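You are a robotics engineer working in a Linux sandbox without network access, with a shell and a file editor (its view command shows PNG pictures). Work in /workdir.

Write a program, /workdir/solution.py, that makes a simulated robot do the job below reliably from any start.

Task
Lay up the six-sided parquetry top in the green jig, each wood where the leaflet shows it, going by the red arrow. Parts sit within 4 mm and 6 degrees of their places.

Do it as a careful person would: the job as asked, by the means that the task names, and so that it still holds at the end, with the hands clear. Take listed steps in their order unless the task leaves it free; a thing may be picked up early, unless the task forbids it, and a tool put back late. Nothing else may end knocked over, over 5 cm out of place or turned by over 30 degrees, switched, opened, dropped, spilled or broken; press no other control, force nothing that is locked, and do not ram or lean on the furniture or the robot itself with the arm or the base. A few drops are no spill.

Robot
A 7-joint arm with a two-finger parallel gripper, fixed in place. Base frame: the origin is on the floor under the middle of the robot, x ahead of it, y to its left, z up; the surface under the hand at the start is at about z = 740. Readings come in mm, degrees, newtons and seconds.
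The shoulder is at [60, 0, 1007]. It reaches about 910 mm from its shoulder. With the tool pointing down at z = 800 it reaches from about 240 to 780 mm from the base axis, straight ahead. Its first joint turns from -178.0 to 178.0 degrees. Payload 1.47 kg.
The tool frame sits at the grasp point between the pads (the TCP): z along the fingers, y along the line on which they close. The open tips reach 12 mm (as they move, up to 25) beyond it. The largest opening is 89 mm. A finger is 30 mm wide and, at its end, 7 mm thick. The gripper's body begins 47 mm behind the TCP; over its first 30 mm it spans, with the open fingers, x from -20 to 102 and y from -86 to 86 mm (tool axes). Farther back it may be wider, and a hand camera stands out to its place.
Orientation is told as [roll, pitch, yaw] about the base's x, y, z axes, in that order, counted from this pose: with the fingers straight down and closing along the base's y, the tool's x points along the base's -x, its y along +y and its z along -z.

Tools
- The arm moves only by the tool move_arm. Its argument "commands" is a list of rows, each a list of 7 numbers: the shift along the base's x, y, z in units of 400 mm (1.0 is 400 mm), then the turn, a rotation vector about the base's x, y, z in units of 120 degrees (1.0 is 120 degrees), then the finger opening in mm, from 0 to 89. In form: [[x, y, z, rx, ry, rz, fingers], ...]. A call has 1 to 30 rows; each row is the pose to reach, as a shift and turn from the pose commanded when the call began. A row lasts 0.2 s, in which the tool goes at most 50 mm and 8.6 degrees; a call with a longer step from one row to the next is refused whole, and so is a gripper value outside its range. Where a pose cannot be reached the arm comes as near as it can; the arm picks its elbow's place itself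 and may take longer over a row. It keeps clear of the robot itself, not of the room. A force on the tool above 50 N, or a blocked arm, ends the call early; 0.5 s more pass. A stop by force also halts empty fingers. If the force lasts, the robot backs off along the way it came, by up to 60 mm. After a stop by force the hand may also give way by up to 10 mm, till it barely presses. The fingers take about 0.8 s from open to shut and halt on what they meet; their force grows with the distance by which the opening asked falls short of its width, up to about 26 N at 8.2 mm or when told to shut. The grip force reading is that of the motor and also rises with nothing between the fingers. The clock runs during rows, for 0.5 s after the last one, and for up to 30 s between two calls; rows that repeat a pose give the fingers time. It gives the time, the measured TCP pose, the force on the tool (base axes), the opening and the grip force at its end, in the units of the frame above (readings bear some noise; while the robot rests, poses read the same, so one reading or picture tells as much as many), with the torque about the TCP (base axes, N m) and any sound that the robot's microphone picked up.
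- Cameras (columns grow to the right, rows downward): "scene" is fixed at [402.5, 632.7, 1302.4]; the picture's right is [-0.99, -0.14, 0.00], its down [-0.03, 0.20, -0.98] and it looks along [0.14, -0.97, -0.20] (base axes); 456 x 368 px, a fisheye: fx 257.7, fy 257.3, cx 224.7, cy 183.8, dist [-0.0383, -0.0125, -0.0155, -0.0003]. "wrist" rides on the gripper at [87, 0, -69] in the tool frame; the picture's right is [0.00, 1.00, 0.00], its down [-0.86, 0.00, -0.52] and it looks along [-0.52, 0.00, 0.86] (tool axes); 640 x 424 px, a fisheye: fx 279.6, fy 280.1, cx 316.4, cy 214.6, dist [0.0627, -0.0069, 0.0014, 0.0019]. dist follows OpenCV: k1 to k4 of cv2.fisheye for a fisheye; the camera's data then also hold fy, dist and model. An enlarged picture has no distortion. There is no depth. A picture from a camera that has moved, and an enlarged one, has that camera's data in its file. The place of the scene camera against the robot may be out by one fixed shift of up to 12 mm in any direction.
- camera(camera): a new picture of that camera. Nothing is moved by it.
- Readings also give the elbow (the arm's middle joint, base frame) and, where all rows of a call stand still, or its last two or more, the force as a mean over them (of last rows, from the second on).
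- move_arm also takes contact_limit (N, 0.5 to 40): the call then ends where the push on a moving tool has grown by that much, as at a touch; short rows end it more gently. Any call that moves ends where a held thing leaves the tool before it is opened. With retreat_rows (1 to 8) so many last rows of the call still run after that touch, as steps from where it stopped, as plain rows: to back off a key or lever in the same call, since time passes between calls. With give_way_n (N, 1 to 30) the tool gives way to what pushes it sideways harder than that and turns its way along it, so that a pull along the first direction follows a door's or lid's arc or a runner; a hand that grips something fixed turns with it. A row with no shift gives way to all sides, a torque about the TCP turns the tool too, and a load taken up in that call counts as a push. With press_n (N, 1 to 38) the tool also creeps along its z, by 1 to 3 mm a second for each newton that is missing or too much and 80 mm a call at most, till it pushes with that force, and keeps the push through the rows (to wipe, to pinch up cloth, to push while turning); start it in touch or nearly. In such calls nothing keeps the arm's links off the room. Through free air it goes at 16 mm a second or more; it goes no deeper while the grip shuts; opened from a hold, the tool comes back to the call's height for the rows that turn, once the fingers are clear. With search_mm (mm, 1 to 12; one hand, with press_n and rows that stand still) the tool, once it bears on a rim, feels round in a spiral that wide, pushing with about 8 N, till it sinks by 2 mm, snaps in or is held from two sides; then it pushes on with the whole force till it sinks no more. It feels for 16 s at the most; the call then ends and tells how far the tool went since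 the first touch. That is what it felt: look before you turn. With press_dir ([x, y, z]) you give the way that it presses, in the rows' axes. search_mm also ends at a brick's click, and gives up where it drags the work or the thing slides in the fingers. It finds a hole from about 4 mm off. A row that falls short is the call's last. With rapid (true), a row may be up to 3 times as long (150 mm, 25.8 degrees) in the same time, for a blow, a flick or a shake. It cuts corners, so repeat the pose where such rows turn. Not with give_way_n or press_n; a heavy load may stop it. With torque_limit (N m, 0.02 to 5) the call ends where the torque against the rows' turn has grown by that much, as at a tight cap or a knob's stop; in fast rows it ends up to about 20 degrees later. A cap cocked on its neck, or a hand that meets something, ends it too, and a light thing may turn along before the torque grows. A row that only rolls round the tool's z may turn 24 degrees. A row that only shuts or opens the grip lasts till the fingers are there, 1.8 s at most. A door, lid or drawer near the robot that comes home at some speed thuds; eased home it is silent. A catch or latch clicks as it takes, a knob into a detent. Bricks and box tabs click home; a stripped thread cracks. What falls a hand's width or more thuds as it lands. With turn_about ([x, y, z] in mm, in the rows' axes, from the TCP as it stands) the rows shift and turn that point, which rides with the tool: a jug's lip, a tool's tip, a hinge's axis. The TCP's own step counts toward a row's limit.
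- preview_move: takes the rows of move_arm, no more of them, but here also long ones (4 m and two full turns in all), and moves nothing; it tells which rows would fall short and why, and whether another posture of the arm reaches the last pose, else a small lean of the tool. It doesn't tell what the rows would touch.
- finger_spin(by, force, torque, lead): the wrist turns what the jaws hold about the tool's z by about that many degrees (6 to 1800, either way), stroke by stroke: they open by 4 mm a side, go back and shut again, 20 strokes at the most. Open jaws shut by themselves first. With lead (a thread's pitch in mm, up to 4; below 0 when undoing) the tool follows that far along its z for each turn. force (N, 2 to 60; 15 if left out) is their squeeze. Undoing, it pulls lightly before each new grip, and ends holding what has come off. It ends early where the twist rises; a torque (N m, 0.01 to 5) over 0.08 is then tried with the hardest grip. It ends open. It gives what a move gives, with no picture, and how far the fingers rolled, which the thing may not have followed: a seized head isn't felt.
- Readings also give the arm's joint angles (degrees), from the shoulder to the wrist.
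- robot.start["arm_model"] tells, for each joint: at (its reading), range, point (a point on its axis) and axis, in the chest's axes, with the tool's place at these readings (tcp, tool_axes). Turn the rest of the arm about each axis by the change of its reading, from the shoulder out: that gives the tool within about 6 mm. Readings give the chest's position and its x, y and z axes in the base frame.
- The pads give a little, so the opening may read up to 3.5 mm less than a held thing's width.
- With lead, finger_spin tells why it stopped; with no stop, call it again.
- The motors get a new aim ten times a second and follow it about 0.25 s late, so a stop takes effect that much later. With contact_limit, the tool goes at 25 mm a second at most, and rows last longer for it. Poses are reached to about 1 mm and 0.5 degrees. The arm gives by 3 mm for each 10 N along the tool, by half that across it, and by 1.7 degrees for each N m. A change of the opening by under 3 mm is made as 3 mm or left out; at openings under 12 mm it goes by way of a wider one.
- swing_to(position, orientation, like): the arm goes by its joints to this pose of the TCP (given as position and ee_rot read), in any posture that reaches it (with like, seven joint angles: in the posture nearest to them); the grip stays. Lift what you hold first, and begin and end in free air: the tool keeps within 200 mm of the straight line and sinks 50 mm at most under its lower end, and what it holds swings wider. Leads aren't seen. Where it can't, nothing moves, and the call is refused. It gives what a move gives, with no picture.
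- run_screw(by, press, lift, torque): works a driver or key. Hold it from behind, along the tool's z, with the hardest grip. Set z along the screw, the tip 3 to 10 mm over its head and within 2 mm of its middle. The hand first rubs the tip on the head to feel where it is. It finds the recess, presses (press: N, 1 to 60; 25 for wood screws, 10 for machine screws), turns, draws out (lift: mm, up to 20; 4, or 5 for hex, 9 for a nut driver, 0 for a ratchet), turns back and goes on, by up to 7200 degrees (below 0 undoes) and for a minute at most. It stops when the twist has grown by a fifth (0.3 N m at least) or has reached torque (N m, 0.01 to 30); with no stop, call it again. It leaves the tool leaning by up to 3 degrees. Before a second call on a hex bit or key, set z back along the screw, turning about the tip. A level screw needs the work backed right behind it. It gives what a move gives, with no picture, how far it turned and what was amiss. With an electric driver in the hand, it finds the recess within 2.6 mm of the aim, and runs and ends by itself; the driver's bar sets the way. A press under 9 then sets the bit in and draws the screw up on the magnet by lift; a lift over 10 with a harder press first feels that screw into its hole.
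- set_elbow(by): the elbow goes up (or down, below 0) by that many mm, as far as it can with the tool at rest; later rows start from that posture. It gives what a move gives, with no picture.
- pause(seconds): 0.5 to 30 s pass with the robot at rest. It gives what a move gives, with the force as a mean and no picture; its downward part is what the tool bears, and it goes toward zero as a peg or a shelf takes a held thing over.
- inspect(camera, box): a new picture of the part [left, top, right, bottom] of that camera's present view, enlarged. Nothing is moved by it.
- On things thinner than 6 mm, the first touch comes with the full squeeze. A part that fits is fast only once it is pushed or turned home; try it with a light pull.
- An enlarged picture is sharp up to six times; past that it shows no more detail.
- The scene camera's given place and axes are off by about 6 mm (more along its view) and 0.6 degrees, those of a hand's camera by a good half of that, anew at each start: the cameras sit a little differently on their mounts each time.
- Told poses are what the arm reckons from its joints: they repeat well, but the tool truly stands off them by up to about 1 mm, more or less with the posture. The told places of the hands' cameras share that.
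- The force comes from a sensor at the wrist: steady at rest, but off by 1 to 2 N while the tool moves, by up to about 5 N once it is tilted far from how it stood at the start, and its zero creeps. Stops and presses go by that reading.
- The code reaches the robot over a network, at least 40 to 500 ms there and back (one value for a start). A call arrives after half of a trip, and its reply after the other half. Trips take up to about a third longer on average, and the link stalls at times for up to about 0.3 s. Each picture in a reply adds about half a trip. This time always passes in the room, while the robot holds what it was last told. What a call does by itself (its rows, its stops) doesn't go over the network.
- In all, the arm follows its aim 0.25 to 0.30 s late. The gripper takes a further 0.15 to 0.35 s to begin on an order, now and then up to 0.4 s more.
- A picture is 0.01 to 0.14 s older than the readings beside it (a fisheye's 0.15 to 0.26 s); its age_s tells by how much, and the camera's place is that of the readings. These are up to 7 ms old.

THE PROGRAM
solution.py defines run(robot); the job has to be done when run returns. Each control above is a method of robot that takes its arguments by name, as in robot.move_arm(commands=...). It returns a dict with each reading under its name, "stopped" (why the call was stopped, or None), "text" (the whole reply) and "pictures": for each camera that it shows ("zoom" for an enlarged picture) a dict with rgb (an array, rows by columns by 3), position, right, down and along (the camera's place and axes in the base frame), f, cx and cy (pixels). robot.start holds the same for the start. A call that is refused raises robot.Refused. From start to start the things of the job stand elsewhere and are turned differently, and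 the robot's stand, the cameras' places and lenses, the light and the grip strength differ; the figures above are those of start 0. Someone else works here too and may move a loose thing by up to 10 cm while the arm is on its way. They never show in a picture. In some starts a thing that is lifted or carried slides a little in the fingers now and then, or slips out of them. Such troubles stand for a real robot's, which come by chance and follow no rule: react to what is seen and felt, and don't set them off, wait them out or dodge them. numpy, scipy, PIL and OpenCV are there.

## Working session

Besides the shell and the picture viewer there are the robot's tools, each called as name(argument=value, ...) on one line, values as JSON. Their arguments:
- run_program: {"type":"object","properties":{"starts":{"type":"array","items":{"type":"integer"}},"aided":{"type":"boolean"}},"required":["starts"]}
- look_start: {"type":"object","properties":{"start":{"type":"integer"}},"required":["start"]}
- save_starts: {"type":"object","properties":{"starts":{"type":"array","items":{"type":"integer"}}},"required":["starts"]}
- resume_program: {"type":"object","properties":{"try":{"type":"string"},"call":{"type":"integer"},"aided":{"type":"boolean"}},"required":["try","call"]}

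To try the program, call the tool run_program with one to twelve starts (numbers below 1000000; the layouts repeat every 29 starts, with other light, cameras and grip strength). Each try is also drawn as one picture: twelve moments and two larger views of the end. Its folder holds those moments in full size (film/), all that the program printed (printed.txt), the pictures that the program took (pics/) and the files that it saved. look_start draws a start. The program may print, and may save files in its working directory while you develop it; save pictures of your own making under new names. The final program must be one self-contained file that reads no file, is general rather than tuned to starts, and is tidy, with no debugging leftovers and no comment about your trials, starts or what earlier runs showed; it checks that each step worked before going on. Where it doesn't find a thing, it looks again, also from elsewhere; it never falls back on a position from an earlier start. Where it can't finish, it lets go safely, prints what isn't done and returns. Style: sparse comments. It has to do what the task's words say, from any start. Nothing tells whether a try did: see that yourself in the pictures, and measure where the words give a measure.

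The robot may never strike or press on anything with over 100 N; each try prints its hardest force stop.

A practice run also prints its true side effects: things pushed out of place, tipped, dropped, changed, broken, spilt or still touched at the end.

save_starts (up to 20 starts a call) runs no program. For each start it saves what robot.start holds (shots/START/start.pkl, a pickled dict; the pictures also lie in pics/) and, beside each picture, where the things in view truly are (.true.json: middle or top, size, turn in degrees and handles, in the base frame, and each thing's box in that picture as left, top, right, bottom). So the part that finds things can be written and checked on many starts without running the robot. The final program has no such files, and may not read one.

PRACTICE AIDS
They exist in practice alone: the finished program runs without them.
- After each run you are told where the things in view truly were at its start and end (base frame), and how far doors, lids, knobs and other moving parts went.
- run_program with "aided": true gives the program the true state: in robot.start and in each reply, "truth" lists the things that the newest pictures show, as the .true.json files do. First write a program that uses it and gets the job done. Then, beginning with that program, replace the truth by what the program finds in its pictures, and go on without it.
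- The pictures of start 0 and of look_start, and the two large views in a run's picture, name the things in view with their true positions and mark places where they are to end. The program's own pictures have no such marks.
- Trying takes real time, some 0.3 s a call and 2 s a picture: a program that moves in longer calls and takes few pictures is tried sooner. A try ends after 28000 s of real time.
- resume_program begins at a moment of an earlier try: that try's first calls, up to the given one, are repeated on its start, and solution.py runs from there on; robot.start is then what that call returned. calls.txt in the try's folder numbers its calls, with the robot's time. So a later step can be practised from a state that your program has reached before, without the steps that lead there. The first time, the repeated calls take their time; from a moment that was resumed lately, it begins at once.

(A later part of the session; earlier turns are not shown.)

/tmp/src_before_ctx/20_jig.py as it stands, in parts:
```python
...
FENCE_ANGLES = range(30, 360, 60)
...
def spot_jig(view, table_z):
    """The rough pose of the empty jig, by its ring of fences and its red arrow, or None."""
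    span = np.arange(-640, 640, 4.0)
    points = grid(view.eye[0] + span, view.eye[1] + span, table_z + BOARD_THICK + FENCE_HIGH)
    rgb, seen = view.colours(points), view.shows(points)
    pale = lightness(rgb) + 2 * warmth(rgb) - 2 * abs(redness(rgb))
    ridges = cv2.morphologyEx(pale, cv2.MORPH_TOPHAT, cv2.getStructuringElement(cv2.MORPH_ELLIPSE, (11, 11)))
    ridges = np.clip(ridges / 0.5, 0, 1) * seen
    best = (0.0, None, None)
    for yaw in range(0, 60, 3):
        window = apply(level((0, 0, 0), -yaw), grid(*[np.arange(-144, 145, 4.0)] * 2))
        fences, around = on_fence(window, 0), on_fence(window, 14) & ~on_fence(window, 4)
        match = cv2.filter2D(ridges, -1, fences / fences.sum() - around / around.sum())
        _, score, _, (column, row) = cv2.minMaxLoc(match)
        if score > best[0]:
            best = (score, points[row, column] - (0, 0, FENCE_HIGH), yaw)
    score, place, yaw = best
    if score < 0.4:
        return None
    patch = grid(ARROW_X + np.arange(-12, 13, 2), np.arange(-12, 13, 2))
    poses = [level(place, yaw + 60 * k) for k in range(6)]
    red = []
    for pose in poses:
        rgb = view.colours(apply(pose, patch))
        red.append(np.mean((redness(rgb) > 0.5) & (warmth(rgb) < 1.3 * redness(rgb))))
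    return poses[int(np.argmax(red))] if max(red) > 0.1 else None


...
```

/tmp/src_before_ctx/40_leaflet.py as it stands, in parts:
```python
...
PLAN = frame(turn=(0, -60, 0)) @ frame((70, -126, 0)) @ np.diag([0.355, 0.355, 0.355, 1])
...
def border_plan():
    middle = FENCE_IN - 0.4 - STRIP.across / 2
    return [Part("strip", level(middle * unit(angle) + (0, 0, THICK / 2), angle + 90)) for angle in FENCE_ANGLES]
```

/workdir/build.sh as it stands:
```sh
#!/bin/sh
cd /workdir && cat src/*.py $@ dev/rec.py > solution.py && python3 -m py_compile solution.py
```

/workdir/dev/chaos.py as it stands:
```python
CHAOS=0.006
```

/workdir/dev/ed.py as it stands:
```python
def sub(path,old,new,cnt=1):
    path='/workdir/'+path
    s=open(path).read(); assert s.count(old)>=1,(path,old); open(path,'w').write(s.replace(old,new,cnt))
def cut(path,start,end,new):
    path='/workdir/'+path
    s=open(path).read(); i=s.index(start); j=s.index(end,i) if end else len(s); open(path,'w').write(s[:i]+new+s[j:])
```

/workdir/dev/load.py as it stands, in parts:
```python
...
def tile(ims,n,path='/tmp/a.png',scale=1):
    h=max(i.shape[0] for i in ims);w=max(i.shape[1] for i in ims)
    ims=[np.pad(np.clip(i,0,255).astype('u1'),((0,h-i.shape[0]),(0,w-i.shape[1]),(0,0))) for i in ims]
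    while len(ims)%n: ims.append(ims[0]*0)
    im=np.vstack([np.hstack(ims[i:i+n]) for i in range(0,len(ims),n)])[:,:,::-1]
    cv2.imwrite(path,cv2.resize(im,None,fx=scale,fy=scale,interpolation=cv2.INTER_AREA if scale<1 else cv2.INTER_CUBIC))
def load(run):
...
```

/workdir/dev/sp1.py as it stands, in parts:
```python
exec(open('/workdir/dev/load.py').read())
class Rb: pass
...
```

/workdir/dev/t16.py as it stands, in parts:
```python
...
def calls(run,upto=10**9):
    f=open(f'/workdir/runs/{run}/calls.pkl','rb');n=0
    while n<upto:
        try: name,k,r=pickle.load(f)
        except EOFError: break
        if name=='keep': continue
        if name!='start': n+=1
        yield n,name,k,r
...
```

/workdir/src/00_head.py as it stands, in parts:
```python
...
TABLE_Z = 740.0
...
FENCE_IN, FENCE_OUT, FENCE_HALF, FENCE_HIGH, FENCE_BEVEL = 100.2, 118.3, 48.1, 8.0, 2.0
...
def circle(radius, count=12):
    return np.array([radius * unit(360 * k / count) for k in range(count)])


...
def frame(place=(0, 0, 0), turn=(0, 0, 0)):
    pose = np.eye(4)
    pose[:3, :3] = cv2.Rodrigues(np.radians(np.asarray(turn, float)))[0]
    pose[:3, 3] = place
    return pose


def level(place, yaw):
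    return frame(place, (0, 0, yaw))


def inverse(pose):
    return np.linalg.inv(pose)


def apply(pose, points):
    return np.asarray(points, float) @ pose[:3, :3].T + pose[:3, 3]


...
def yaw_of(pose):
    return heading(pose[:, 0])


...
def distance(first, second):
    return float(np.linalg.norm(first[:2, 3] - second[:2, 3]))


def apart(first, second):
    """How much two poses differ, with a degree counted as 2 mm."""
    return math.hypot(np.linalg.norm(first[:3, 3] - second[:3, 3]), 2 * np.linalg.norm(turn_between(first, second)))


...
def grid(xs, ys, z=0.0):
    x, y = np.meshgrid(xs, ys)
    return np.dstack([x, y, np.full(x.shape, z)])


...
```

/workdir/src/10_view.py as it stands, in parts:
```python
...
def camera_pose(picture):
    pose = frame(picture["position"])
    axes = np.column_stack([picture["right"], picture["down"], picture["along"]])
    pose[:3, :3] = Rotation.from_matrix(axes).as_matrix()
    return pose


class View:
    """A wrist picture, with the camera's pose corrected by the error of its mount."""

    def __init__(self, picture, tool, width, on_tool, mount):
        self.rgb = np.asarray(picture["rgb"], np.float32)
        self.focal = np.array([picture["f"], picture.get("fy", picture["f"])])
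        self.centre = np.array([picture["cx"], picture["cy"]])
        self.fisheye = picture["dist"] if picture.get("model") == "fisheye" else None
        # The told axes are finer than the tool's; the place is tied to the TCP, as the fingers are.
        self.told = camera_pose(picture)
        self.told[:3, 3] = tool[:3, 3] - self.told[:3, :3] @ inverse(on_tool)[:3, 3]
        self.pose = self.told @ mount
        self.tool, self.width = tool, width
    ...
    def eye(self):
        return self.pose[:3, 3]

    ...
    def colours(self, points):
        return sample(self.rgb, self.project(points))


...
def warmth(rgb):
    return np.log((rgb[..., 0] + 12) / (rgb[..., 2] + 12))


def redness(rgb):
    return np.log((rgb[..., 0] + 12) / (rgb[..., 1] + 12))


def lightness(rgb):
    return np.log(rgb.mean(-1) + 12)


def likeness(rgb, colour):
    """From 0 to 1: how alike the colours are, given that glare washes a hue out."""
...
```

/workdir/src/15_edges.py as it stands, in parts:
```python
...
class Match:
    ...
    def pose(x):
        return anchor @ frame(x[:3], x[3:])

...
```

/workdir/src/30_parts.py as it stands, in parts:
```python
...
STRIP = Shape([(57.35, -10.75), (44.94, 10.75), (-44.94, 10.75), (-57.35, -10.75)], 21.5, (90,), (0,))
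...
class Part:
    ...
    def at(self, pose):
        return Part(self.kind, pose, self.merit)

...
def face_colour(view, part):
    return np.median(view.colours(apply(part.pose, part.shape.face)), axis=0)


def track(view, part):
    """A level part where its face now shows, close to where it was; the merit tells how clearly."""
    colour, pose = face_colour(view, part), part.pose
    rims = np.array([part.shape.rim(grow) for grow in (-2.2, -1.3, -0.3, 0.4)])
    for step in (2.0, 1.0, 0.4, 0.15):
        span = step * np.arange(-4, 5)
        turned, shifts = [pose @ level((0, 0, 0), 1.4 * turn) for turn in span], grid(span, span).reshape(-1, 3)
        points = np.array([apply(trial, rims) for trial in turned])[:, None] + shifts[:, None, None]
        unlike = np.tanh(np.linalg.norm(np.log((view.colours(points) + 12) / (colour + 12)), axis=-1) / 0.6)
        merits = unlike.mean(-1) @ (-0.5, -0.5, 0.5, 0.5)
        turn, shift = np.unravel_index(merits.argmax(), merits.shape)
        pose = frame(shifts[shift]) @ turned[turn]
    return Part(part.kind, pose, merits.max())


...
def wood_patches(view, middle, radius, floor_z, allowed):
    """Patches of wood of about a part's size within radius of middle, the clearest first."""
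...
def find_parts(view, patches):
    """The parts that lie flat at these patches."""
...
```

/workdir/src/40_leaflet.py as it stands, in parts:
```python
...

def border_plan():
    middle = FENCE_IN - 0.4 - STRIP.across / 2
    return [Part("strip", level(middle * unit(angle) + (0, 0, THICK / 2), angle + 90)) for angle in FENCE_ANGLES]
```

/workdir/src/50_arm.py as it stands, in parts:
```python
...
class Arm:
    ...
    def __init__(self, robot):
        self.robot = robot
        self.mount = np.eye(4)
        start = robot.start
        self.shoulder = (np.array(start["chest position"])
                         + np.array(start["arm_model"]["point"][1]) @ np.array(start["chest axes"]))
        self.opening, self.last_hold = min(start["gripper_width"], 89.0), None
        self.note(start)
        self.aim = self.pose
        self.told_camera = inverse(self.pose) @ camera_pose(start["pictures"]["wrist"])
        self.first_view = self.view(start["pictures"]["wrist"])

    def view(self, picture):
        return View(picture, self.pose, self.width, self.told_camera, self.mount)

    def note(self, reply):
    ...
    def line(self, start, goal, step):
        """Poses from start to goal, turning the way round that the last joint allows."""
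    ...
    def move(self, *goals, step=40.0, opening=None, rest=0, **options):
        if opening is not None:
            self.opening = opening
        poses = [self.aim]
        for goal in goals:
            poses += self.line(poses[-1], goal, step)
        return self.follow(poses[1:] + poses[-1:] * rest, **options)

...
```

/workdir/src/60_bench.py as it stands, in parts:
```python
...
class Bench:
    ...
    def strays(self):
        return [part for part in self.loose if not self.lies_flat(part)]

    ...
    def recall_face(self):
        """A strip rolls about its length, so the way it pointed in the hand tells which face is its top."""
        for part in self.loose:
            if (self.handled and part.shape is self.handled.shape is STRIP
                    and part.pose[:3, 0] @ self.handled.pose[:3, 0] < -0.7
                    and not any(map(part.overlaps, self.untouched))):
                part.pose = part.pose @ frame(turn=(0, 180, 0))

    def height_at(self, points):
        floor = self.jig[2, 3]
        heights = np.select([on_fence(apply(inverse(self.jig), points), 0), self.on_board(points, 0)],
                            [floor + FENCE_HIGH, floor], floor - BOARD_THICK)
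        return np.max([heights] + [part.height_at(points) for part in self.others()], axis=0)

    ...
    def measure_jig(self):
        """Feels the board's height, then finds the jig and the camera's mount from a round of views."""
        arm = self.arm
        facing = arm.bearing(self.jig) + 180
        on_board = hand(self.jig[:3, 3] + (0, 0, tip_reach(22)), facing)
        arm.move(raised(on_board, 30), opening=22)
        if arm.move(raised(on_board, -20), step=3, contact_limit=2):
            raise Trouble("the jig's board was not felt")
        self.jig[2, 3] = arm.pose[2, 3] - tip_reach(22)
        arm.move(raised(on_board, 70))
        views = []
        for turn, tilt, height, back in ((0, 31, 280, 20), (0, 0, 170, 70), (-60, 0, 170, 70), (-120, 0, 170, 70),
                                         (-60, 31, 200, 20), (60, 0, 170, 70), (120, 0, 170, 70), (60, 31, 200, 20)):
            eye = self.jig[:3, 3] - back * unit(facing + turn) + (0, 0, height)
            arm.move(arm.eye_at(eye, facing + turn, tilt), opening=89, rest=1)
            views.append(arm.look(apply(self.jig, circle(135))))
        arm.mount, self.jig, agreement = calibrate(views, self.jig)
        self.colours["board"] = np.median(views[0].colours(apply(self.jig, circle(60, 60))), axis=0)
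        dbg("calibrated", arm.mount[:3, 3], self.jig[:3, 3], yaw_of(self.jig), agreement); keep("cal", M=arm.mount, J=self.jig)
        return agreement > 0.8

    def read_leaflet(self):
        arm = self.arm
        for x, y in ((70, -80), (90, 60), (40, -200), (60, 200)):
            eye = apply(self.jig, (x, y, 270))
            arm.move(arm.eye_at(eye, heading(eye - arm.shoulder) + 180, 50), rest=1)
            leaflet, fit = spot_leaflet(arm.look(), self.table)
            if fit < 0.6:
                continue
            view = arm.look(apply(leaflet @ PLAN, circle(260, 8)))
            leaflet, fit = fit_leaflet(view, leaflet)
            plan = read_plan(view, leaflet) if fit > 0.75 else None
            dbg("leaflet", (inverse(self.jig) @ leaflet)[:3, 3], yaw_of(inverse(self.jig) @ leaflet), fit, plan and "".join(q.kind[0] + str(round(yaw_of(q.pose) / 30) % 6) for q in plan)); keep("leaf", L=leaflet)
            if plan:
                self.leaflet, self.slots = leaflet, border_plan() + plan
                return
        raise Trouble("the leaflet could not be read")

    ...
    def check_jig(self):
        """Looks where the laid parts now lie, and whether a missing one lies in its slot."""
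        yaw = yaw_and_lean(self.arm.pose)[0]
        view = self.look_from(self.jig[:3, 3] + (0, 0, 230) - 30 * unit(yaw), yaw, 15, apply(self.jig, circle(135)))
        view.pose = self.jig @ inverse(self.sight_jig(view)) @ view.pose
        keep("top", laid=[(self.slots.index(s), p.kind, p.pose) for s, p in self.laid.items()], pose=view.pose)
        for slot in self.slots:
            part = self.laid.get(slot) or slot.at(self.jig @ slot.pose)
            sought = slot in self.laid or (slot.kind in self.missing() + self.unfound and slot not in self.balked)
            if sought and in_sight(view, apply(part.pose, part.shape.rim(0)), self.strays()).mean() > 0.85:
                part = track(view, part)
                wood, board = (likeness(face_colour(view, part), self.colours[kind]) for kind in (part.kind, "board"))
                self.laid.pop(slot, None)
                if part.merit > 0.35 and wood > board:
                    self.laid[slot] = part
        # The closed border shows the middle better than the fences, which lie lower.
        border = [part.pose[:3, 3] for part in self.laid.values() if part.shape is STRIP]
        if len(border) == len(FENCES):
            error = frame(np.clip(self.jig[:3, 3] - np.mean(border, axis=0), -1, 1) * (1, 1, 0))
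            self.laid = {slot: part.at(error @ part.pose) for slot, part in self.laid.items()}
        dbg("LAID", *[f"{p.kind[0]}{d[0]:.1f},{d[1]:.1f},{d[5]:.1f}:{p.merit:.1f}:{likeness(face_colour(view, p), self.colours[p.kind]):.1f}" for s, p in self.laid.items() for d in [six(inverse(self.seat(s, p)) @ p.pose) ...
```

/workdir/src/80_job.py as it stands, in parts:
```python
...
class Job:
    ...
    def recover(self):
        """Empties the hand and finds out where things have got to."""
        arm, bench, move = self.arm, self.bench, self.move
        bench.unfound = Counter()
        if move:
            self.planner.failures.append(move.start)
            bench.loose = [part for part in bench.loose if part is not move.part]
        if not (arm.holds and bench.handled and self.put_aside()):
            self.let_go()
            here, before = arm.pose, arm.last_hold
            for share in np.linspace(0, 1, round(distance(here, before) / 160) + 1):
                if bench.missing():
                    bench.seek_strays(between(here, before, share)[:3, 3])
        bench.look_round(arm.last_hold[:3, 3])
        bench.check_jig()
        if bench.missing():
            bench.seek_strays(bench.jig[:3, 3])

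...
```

```bash
cd /workdir && cat > dev/occ1.py <<'E'
import os; os.environ['OMP_NUM_THREADS']=os.environ['OPENBLAS_NUM_THREADS']='1'
exec(open('/workdir/dev/load.py').read())
from multiprocessing import Pool
cv2.setNumThreads(1)
SL=border_plan()+[Part(k,level((x,y,10),a)) for k,a,P in (('maple',90,[(67.5,0),(-67.5,0),(0,39),(0,-39)]),('cherry',30,[(33.75,-58.5),(33.75,19.5),(-33.75,-19.5),(-33.75,58.5)]),('walnut',150,[(33.75,58.5),(33.75,-19.5),(-33.75,19.5),(-33.75,-58.5)])) for x,y in P]
FP=np.vstack([apply(level((0,0,0),a),[(114,y,FENCE_HIGH) for y in range(-20,21,5)]) for a in FENCE_ANGLES])
def one(run):
    try:
        K,V=load(run); cal=[k for k in K if k['tag']=='cal'][-1]
    except Exception as e: return []
    M,J=cal['M'],cal['J']; out=[]
    v=V[min(n for n in V if n>4)](M); board=np.median(v.colours(apply(J, circle(60, 60))), axis=0); fence0=np.median(v.colours(apply(J,FP)),axis=0)
    seen=set()
    for k in [k for k in K if k['tag']=='top']:
        n=len(k['laid'])
        if n in seen or n not in (2,5,7,9,11,14,16,18): continue
        seen.add(n)
        v=k['view'](M); v.pose=k['pose']
        fence=np.median(v.colours(apply(J,FP)),axis=0)
        for s in SL:
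            p=s.at(J@s.pose)
            l=[q for q in k['laid'] if distance(q[2],p.pose)<12]
            t=track(v,p.at(l[0][2]) if l else p)
            out.append(dict(run=run,n=k['n'],kind=s.kind,laid=bool(l),merit=t.merit,face=face_colour(v,t),fence=fence,board=board,fence0=fence0))
    return out
R=[d.split('/')[-2] for d in sorted(glob.glob('/workdir/runs/*/calls.pkl')) if d.split('/')[-2]>='013']
A=sum(Pool(2).map(one,R,1),[])
pickle.dump(A,open('/workdir/dev/occ.pkl','wb')); print(len(A),len({a['run'] for a in A}))
E
time python3 dev/occ1.py; cat > dev/occ2.py <<'E'
exec(open('/workdir/dev/load.py').read())
A=pickle.load(open('/workdir/dev/occ.pkl','rb'))
ims=[]
col=dict(strip=(200,160,0),maple=(0,0,255),cherry=(255,0,0),walnut=(120,60,20))
for ref in ('board','fence'):
    im=np.full((600,700,3),255,np.uint8)
    X=lambda r:int(250+r*600); Y=lambda l:int((400 if ref=='board' else 120)-l*200)
    for r in np.arange(-0.4,0.8,0.1): cv2.line(im,(X(r),0),(X(r),600),(220,220,220)); cv2.putText(im,f'{r:.1f}',(X(r),590),0,0.4,(0,0,0))
    for l in np.arange(-2.5,2.1,0.5): cv2.line(im,(0,Y(l)),(700,Y(l)),(220,220,220)); cv2.putText(im,f'{l:.1f}',(0,Y(l)),0,0.4,(0,0,0))
    for a in A:
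        c=col[a['kind']] if a['laid'] else ((0,120,0) if a['merit']>0.35 else (150,230,150))
        cv2.circle(im,(X(redness(a['face'])-redness(a[ref])),Y(lightness(a['face'])-lightness(a[ref]))),1,c,-1)
    ims.append(im)
tile(ims,2)
for k in col:
    print(k,'laid merit',np.percentile([a['merit'] for a in A if a['kind']==k and a['laid']],[0,0.5,2,50]).round(2),'empty',np.percentile([a['merit'] for a in A if a['kind']==k and not a['laid']],[50,98,100]).round(2))
E
python3 dev/occ2.py
```

```text
5634 41
strip laid merit [0.42 0.53 0.57 0.69] empty [0.2  0.33 0.35]
maple laid merit [0.54 0.56 0.59 0.8 ] empty [0.11 0.19 0.23]
cherry laid merit [0.47 0.51 0.55 0.75] empty [0.18 0.33 0.36]
walnut laid merit [0.44 0.45 0.51 0.68] empty [0.21 0.4  0.47]
real	1m56.537s
user	3m42.774s
sys	0m5.634s
```

View /tmp/a.png

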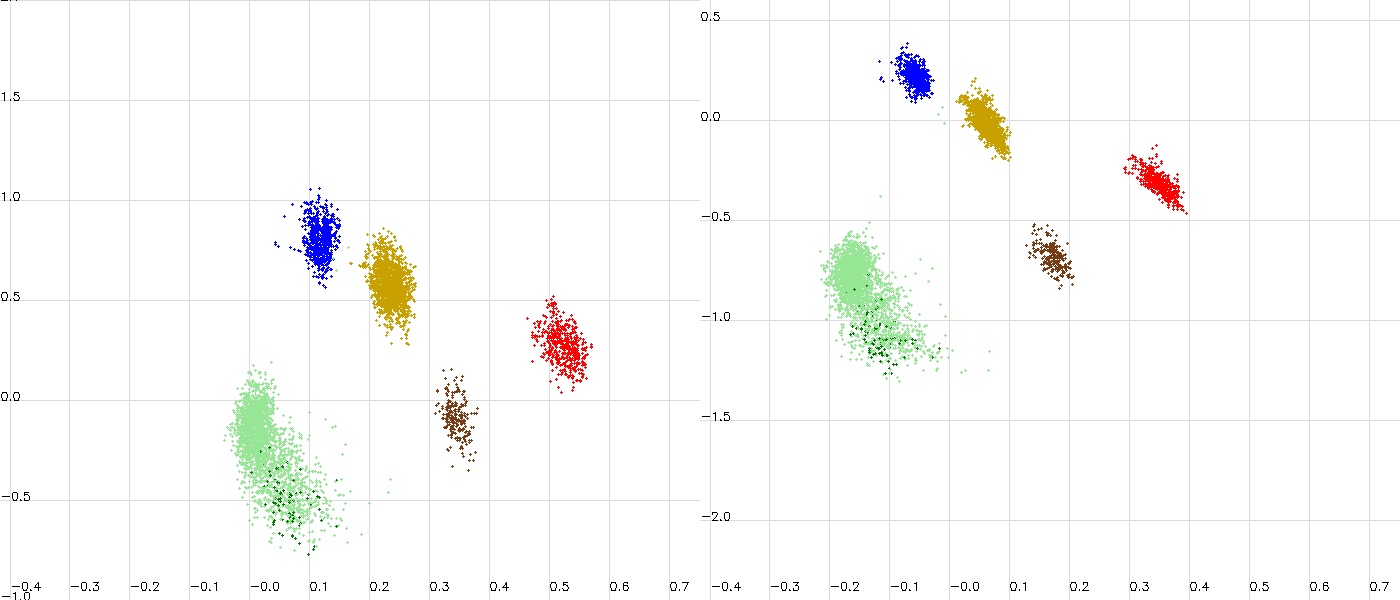

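```bash
cd /workdir && cat > dev/cast.py <<'E'
exec(open('/workdir/dev/load.py').read())
import re
C={}
for d in sorted(glob.glob('/workdir/runs/0*')):
    z=sorted(glob.glob(d+'/pics/*_zoom.png'))
    if len(z)<10 or d.split('/')[-1]<'009': continue
    im=cv2.imread(z[8])[:,:,::-1].astype(float); L=im.min(-1)
    w=np.median(im[L>np.percentile(L,85)],axis=0)
    im0=cv2.imread(z[0])[:,:,::-1].astype(np.float32); h,ww=im0.shape[:2]; c=im0[h//3:2*h//3,ww//3:2*ww//3]
    C[int(d.split('start')[-1])]=np.r_[redness(w),warmth(w),w.mean(),np.median(c),np.std(c-cv2.GaussianBlur(c,(0,0),2))]
S=np.array(list(C));X=np.array(list(C.values()));print(len(S))
for i,n in enumerate(['redness','warmth','white','board','grain']):
    o=np.argsort(X[:,i]); print(n,'mean %.3f sd %.3f'%(X[:,i].mean(),X[:,i].std()),'low',[(int(S[k]),round(float(X[k,i]),2)) for k in o[:4]],'high',[(int(S[k]),round(float(X[k,i]),2)) for k in o[::-1][:4]])
E
python3 dev/cast.py
```

```text
100
redness mean -0.024 sd 0.035 low [(2936, -0.16), (79, -0.12), (74, -0.12), (76, -0.1)] high [(110, 0.05), (71, 0.04), (90, 0.03), (81, 0.03)]
warmth mean -0.027 sd 0.061 low [(2936, -0.21), (74, -0.2), (79, -0.18), (76, -0.16)] high [(71, 0.13), (110, 0.11), (81, 0.1), (100, 0.09)]
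white mean 207.243 sd 21.070 low [(2944, 158.33), (2935, 162.67), (74, 164.33), (71, 164.67)] high [(83, 254.33), (2913, 251.67), (2917, 250.67), (2939, 249.0)]
board mean 85.970 sd 10.328 low [(71, 58.0), (2941, 68.0), (104, 69.0), (2911, 71.0)] high [(97, 111.0), (9, 110.0), (2936, 108.0), (73, 105.0)]
grain mean 1.346 sd 0.536 low [(2915, 0.64), (86, 0.64), (2939, 0.66), (92, 0.67)] high [(2936, 2.44), (2914, 2.42), (2919, 2.42), (2909, 2.33)]
```

```bash
cd /workdir && grep -E "^#" runs/024_start2936/log.txt | awk '{n=$1; sub(/#/,"",n); if (n+0>=528) print}' | cut -c1-90 | head -24; python3 - <<'E'
exec(open('/workdir/dev/load.py').read())
ims=[cv2.resize(cv2.imread(sorted(glob.glob(f'/workdir/runs/{r}/pics/*_zoom.png'))[8])[:,:,::-1],(400,400)) for r in ('024_start2936','024_start2947','023_start2939')]
tile(ims,3)
E
```

```text
#528 STRAY maple 0.7 [455.14, 381.54, 763.14] yaw -46.36 tilt 13.35 true ([455.0, 383.0, 7
#533 sight 272 1.0
#533 LAID w0.2,0.4,0.1:0.7:0.9 s-0.1,-0.5,-0.0:0.8:1.0 s-0.1,-0.5,-0.0:0.7:1.0 s-0.3,-0.4,
#533 TROUBLE no maple can be got at
#538 sight 267 1.0
#538 LAID w0.3,0.4,0.1:0.7:0.9 c0.1,-0.1,0.4:0.8:0.9 s-0.1,-0.5,-0.2:0.8:0.9 s0.1,-0.3,-0.
#538 TROUBLE no maple can be got at
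#543 sight 268 1.0
#543 LAID w0.3,0.4,0.1:0.7:0.9 c0.1,-0.1,0.4:0.8:0.9 s-0.2,-0.4,-0.0:0.8:0.9 s0.2,-0.4,-0.
#543 TROUBLE no maple can be got at
#548 sight 269 1.0
#548 LAID w0.3,0.4,0.1:0.7:0.9 c0.1,-0.1,0.4:0.8:0.9 s-0.0,-0.4,-0.2:0.8:0.9 s0.1,-0.5,-0.
#548 TROUBLE no maple can be got at
#553 sight 267 1.0
#553 LAID w0.3,0.4,0.1:0.7:0.9 c0.1,-0.1,0.4:0.8:0.9 s-0.3,-0.3,-0.0:0.8:0.9 s-0.1,-0.4,0.
#554 MOVE cherry tidy 21 [340.99, 350.79, 758.2, 0.0, -0.0, 75.44] r 450 lean 0.0 open 0
#555 sight 162 1.0
#558 pushed -0.19 4.44
#562 sight 269 1.0
#562 LAID w0.3,0.4,0.1:0.7:0.9 c0.0,-0.1,0.4:0.8:0.9 s-0.2,-0.3,-0.2:0.8:0.9 s0.1,-0.3,-0.
#562 TROUBLE no maple can be got at
#567 sight 268 1.0
#567 LAID w0.2,0.3,0.1:0.7:0.9 c0.0,-0.1,0.4:0.8:0.9 s-0.2,-0.3,-0.2:0.8:0.9 s-0.1,-0.3,-0
#567 TROUBLE no maple can be got at
```

View /tmp/a.png

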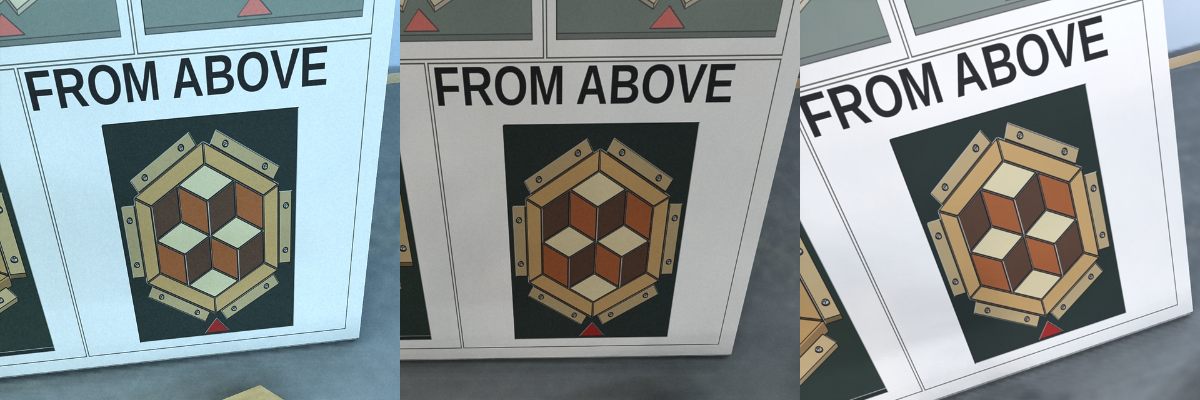

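```bash
cd /workdir && cat > dev/grain.py <<'E'
exec(open('/workdir/dev/load.py').read())
import re
def fview(p):
    j=json.load(open(p[:-4]+'.json')); j['rgb']=cv2.imread(p)[:,:,::-1]
    c=camera_pose(j); v=View(j,c,89,np.eye(4),np.eye(4)); v.shows=v.frames; return v
def lastview(run,c,yaw):
    z=max(glob.glob(f'/workdir/runs/{run}/pics/*_zoom.png'),key=lambda p:int(re.search(r'(\d+)_zoom',p)[1]))
    v=fview(z); J=level((*c,749),yaw)
    return v,J
def rect(v,p,k=3):
    r=np.abs(p.shape.outline).max(0)+1
    return v.colours(apply(p.pose,grid(np.arange(-r[0],r[0],1/k),np.arange(-r[1],r[1],1/k),10)))
if __name__=='__main__':
    ims=[]
    R=[('023_start2947',(407,407),45),('023_start2946',(475,100),0),('023_start2939',(425,-100),0),('023_start2944',(475,-50),0)]
    for s in border_plan():
        for run,c,yaw in R:
            v,J=lastview(run,c,yaw)
            p=track(v,s.at(J@s.pose)); im=rect(v,p); g=lightness(im); g=g-lightness(face_colour(v,p))
            ims.append(np.dstack([128+g*900]*3))
    tile(ims,4)
E
python3 dev/grain.py
```

```text
(no output)
```

View /tmp/a.png

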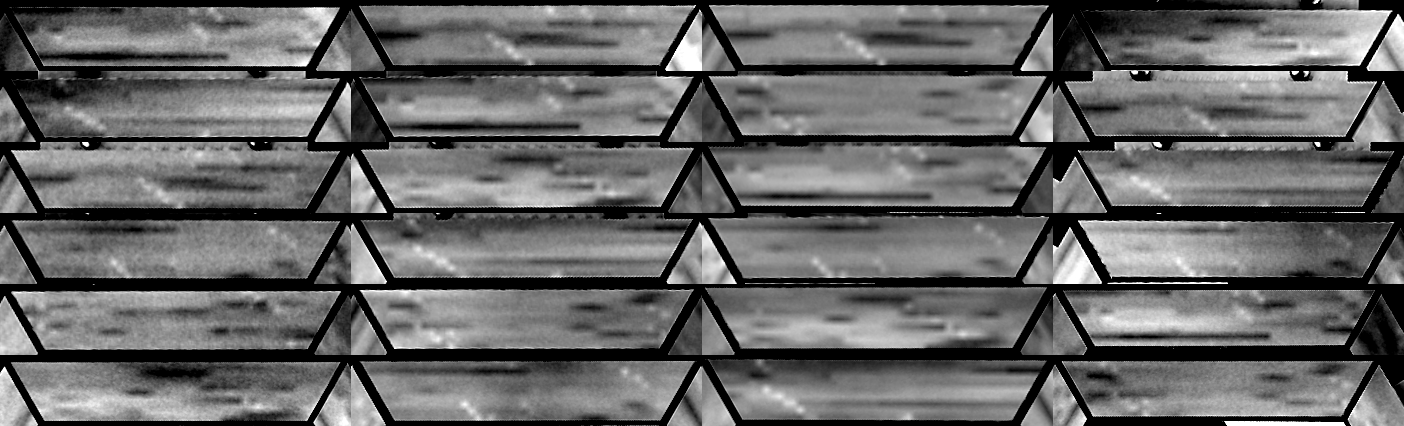

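```bash
cd /workdir && cat > dev/g2.py <<'E'
__name__='x'; exec(open('/workdir/dev/grain.py').read())
K,V=load('024_start2947'); cal=[k for k in K if k['tag']=='cal'][-1]; M,J=cal['M'],cal['J']; T0=V[0].T0
def fv(n):
    p=glob.glob(f'/workdir/runs/023_start2947/pics/{n:03d}_*.png')[0]
    j=json.load(open(p[:-4]+'.json')); j['rgb']=cv2.imread(p)[:,:,::-1]
    return View(j,camera_pose(j)@inverse(T0),89,T0,M)
ims=[]
for n in (72,82,84,89,101,103):
    v=fv(n)
    P=find_parts(v,wood_patches(v,np.array([600,420,750.]),170,740,lambda p:np.ones(p.shape[:2],bool)))
    P=[p for p in P if p.kind=='strip' and distance(p.pose,J)>140]
    print(n,[(p.pose[:2,3].round().tolist(),round(yaw_of(p.pose)),round(p.merit,2)) for p in P])
    for p in (P+P+P)[:2]:
        im=rect(v,p); g=lightness(im)-lightness(face_colour(v,p)); ims.append(np.dstack([128+g*900]*3))
tile(ims,4)
E
python3 dev/g2.py
```

```text
72 [([668.0, 302.0], 153, 1.0)]
82 [([634.0, 442.0], -38, 0.89)]
84 [([633.0, 443.0], -38, 0.94)]
89 [([633.0, 444.0], -39, 0.99)]
101 [([637.0, 451.0], -47, 1.0), ([565.0, 479.0], -35, 1.0)]
103 [([565.0, 478.0], -36, 0.97), ([636.0, 449.0], -47, 0.9), ([670.0, 557.0], 89, 0.53)]
```

View /tmp/a.png

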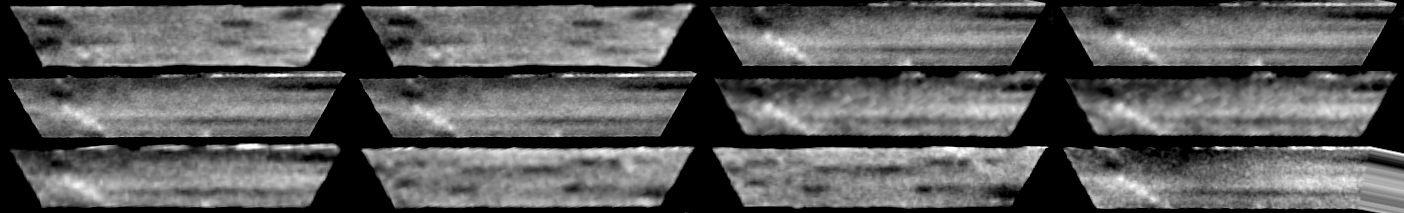

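```bash
cd /workdir && python3 - <<'E'
exec(open('/workdir/dev/ed.py').read())
sub('src/10_view.py','''    """A wrist picture, with the camera's pose corrected by the error of its mount."""

    def __init__(self, picture, tool, width, on_tool, mount):
        self.rgb = np.asarray(picture["rgb"], np.float32)''','''    """A wrist picture, corrected for the error of the camera's mount and for its colour cast."""

    def __init__(self, picture, tool, width, on_tool, mount, cast=1.0):
        self.rgb = np.float32(np.asarray(picture["rgb"]) / cast)''')
sub('src/50_arm.py','self.mount = np.eye(4)','self.mount, self.cast = np.eye(4), np.ones(3)')
sub('src/50_arm.py','self.told_camera, self.mount)\n','self.told_camera, self.mount, self.cast)\n')
sub('src/60_bench.py','''        self.colours["board"] = np.median(views[0].colours(apply(self.jig, circle(60, 60))), axis=0)
''','')
sub('src/60_bench.py','''                self.leaflet, self.slots = leaflet, border_plan() + plan
''','''                self.leaflet, self.slots, arm.cast = leaflet, border_plan() + plan, paper_cast(view, leaflet)
''')
sub('src/40_leaflet.py','''def border_plan():''','''def paper_cast(view, leaflet):
    """The camera's colour cast, from the white paper beside the plan view."""
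    points = grid(np.arange(-120, 120, 5.0), (-150, -140, 140, 150)).reshape(-1, 3)
    paper = np.median(view.colours(apply(leaflet @ PLAN, points)), axis=0)
    return paper / paper.mean()


def border_plan():''')
sub('src/60_bench.py','''                wood, board = (likeness(face_colour(view, part), self.colours[kind]) for kind in (part.kind, "board"))
                self.laid.pop(slot, None)
                if part.merit > 0.35 and wood > board:
''','''                self.laid.pop(slot, None)
                if part.merit > 0.35 and is_wood(view, part, self.jig):
''')
sub('src/30_parts.py','''def track(view, part):''','''def is_wood(view, part, jig):
    """Whether a face in the jig is wood and not the green board, going by its colour against the fences."""
    fences = [apply(level((0, 0, FENCE_HIGH), angle), (FENCE_OUT - 4, y, 0))
              for angle in FENCE_ANGLES for y in range(-20, 21, 5)]
    face, fence = face_colour(view, part), np.median(view.colours(apply(jig, fences)), axis=0)
    red, light = (measure(face) - measure(fence) for measure in (redness, lightness))
    return light + 2.5 * red > -0.6


def track(view, part):''')
cut('src/60_bench.py','        for part in self.loose:\n            if (self.handled','    def height_at','''        if not (self.handled and self.handled.shape is STRIP):
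            return
        before, now = ([part for part in parts if part.shape is STRIP]
                       for parts in ([self.handled] + self.untouched, self.loose))
        if len(now) == len(before):
            _, heirs = linear_sum_assignment(np.sqrt([[distance(a.pose, b.pose) for b in now] for a in before]))
            part = now[heirs[0]]
            if part.pose[:3, 0] @ self.handled.pose[:3, 0] < -0.7:
                part.pose = part.pose @ frame(turn=(0, 180, 0))

''')
sub('src/80_job.py','''            bench.loose = [part for part in bench.loose if part is not move.part]
        if not (arm.holds''','''            bench.loose = [part for part in bench.loose if part is not move.part]
        elif bench.strays():
            # A stray that offers no move may have been seen wrongly.
            arm.last_hold, bench.loose = bench.strays()[0].pose, list(filter(bench.lies_flat, bench.loose))
            bench.check_jig()
        if not (arm.holds''')
E
diff -r src_bak_final2 src | grep -c '^[<>]'; python3 - <<'E'
exec(open('/workdir/dev/load.py').read())
A=pickle.load(open('/workdir/dev/occ.pkl','rb'))
f=lambda a:lightness(a['face'])-lightness(a['fence'])+2.5*(redness(a['face'])-redness(a['fence']))
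print('laid',np.percentile([f(a) for a in A if a['laid']],[0,0.5,50]),'empty with merit',np.percentile([f(a) for a in A if not a['laid'] and a['merit']>0.25],[50,99,100]))
E
```

```text
48
laid [-0.39 -0.33  0.12] empty with merit [-1.3  -1.04 -0.91]
```

```bash
cd /workdir && cat > dev/cast2.py <<'E'
import os; os.environ['OMP_NUM_THREADS']=os.environ['OPENBLAS_NUM_THREADS']='1'
exec(open('/workdir/dev/load.py').read())
from multiprocessing import Pool
cv2.setNumThreads(1)
src=open('/workdir/src/20_jig.py').read()
src=src.replace("    if score < 0.4:\n        return None\n","").replace("    return poses[int(np.argmax(red))] if max(red) > 0.1 else None","    return score, max(red), sorted(red)[-2], poses[int(np.argmax(red))]")
exec(src)
K,V=load('024_start2947'); T0=V[0].T0
G=[(1,1,1),(0.8,1,1.08),(1.15,1,0.85),(1.1,0.92,1.1),(0.9,1.05,0.88),(1,1,0.8),(0.95,1,1.2)]
def one(d):
    p=sorted(glob.glob(d+'/pics/*_wrist.png'))[1]
    j=json.load(open(p[:-4]+'.json')); im=cv2.imread(p)[:,:,::-1]; out=[]
    for g in G:
        j['rgb']=np.clip(im*np.array(g),0,255)
        s,r,r2,P=spot_jig(View(j,camera_pose(j)@inverse(T0),89,T0,np.eye(4)),TABLE_Z)
        if g==G[0]: P0=P
        out.append((s,r,r2,apart(P,P0)))
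    return out
D=sorted(glob.glob('/workdir/runs/02[23]*'))
A=np.array(Pool(2).map(one,D))
for i,g in enumerate(G):
    print(g,'score',np.sort(A[:,i,0])[:3],'red',np.sort(A[:,i,1])[[0,1,2,12]],'second',A[:,i,2].max().round(2),'wrong',(A[:,i,3]>25).sum())
E
python3 dev/cast2.py
```

```text
(1, 1, 1) score [0.63 0.66 0.72] red [0.54 0.56 0.57 0.62] second 0.0 wrong 0
(0.8, 1, 1.08) score [0.62 0.65 0.73] red [0.41 0.43 0.44 0.5 ] second 0.0 wrong 0
(1.15, 1, 0.85) score [0.66 0.66 0.73] red [0.47 0.57 0.57 0.62] second 0.0 wrong 0
(1.1, 0.92, 1.1) score [0.67 0.69 0.74] red [0.62 0.62 0.62 0.7 ] second 0.0 wrong 0
(0.9, 1.05, 0.88) score [0.61 0.64 0.72] red [0.33 0.4  0.42 0.47] second 0.0 wrong 0
(1, 1, 0.8) score [0.63 0.65 0.72] red [0.33 0.42 0.43 0.49] second 0.0 wrong 0
(0.95, 1, 1.2) score [0.61 0.66 0.72] red [0.54 0.55 0.56 0.6 ] second 0.0 wrong 0
```

```bash
cd /workdir && ./build.sh dev/chaos.py
```

```text
(no output)
```

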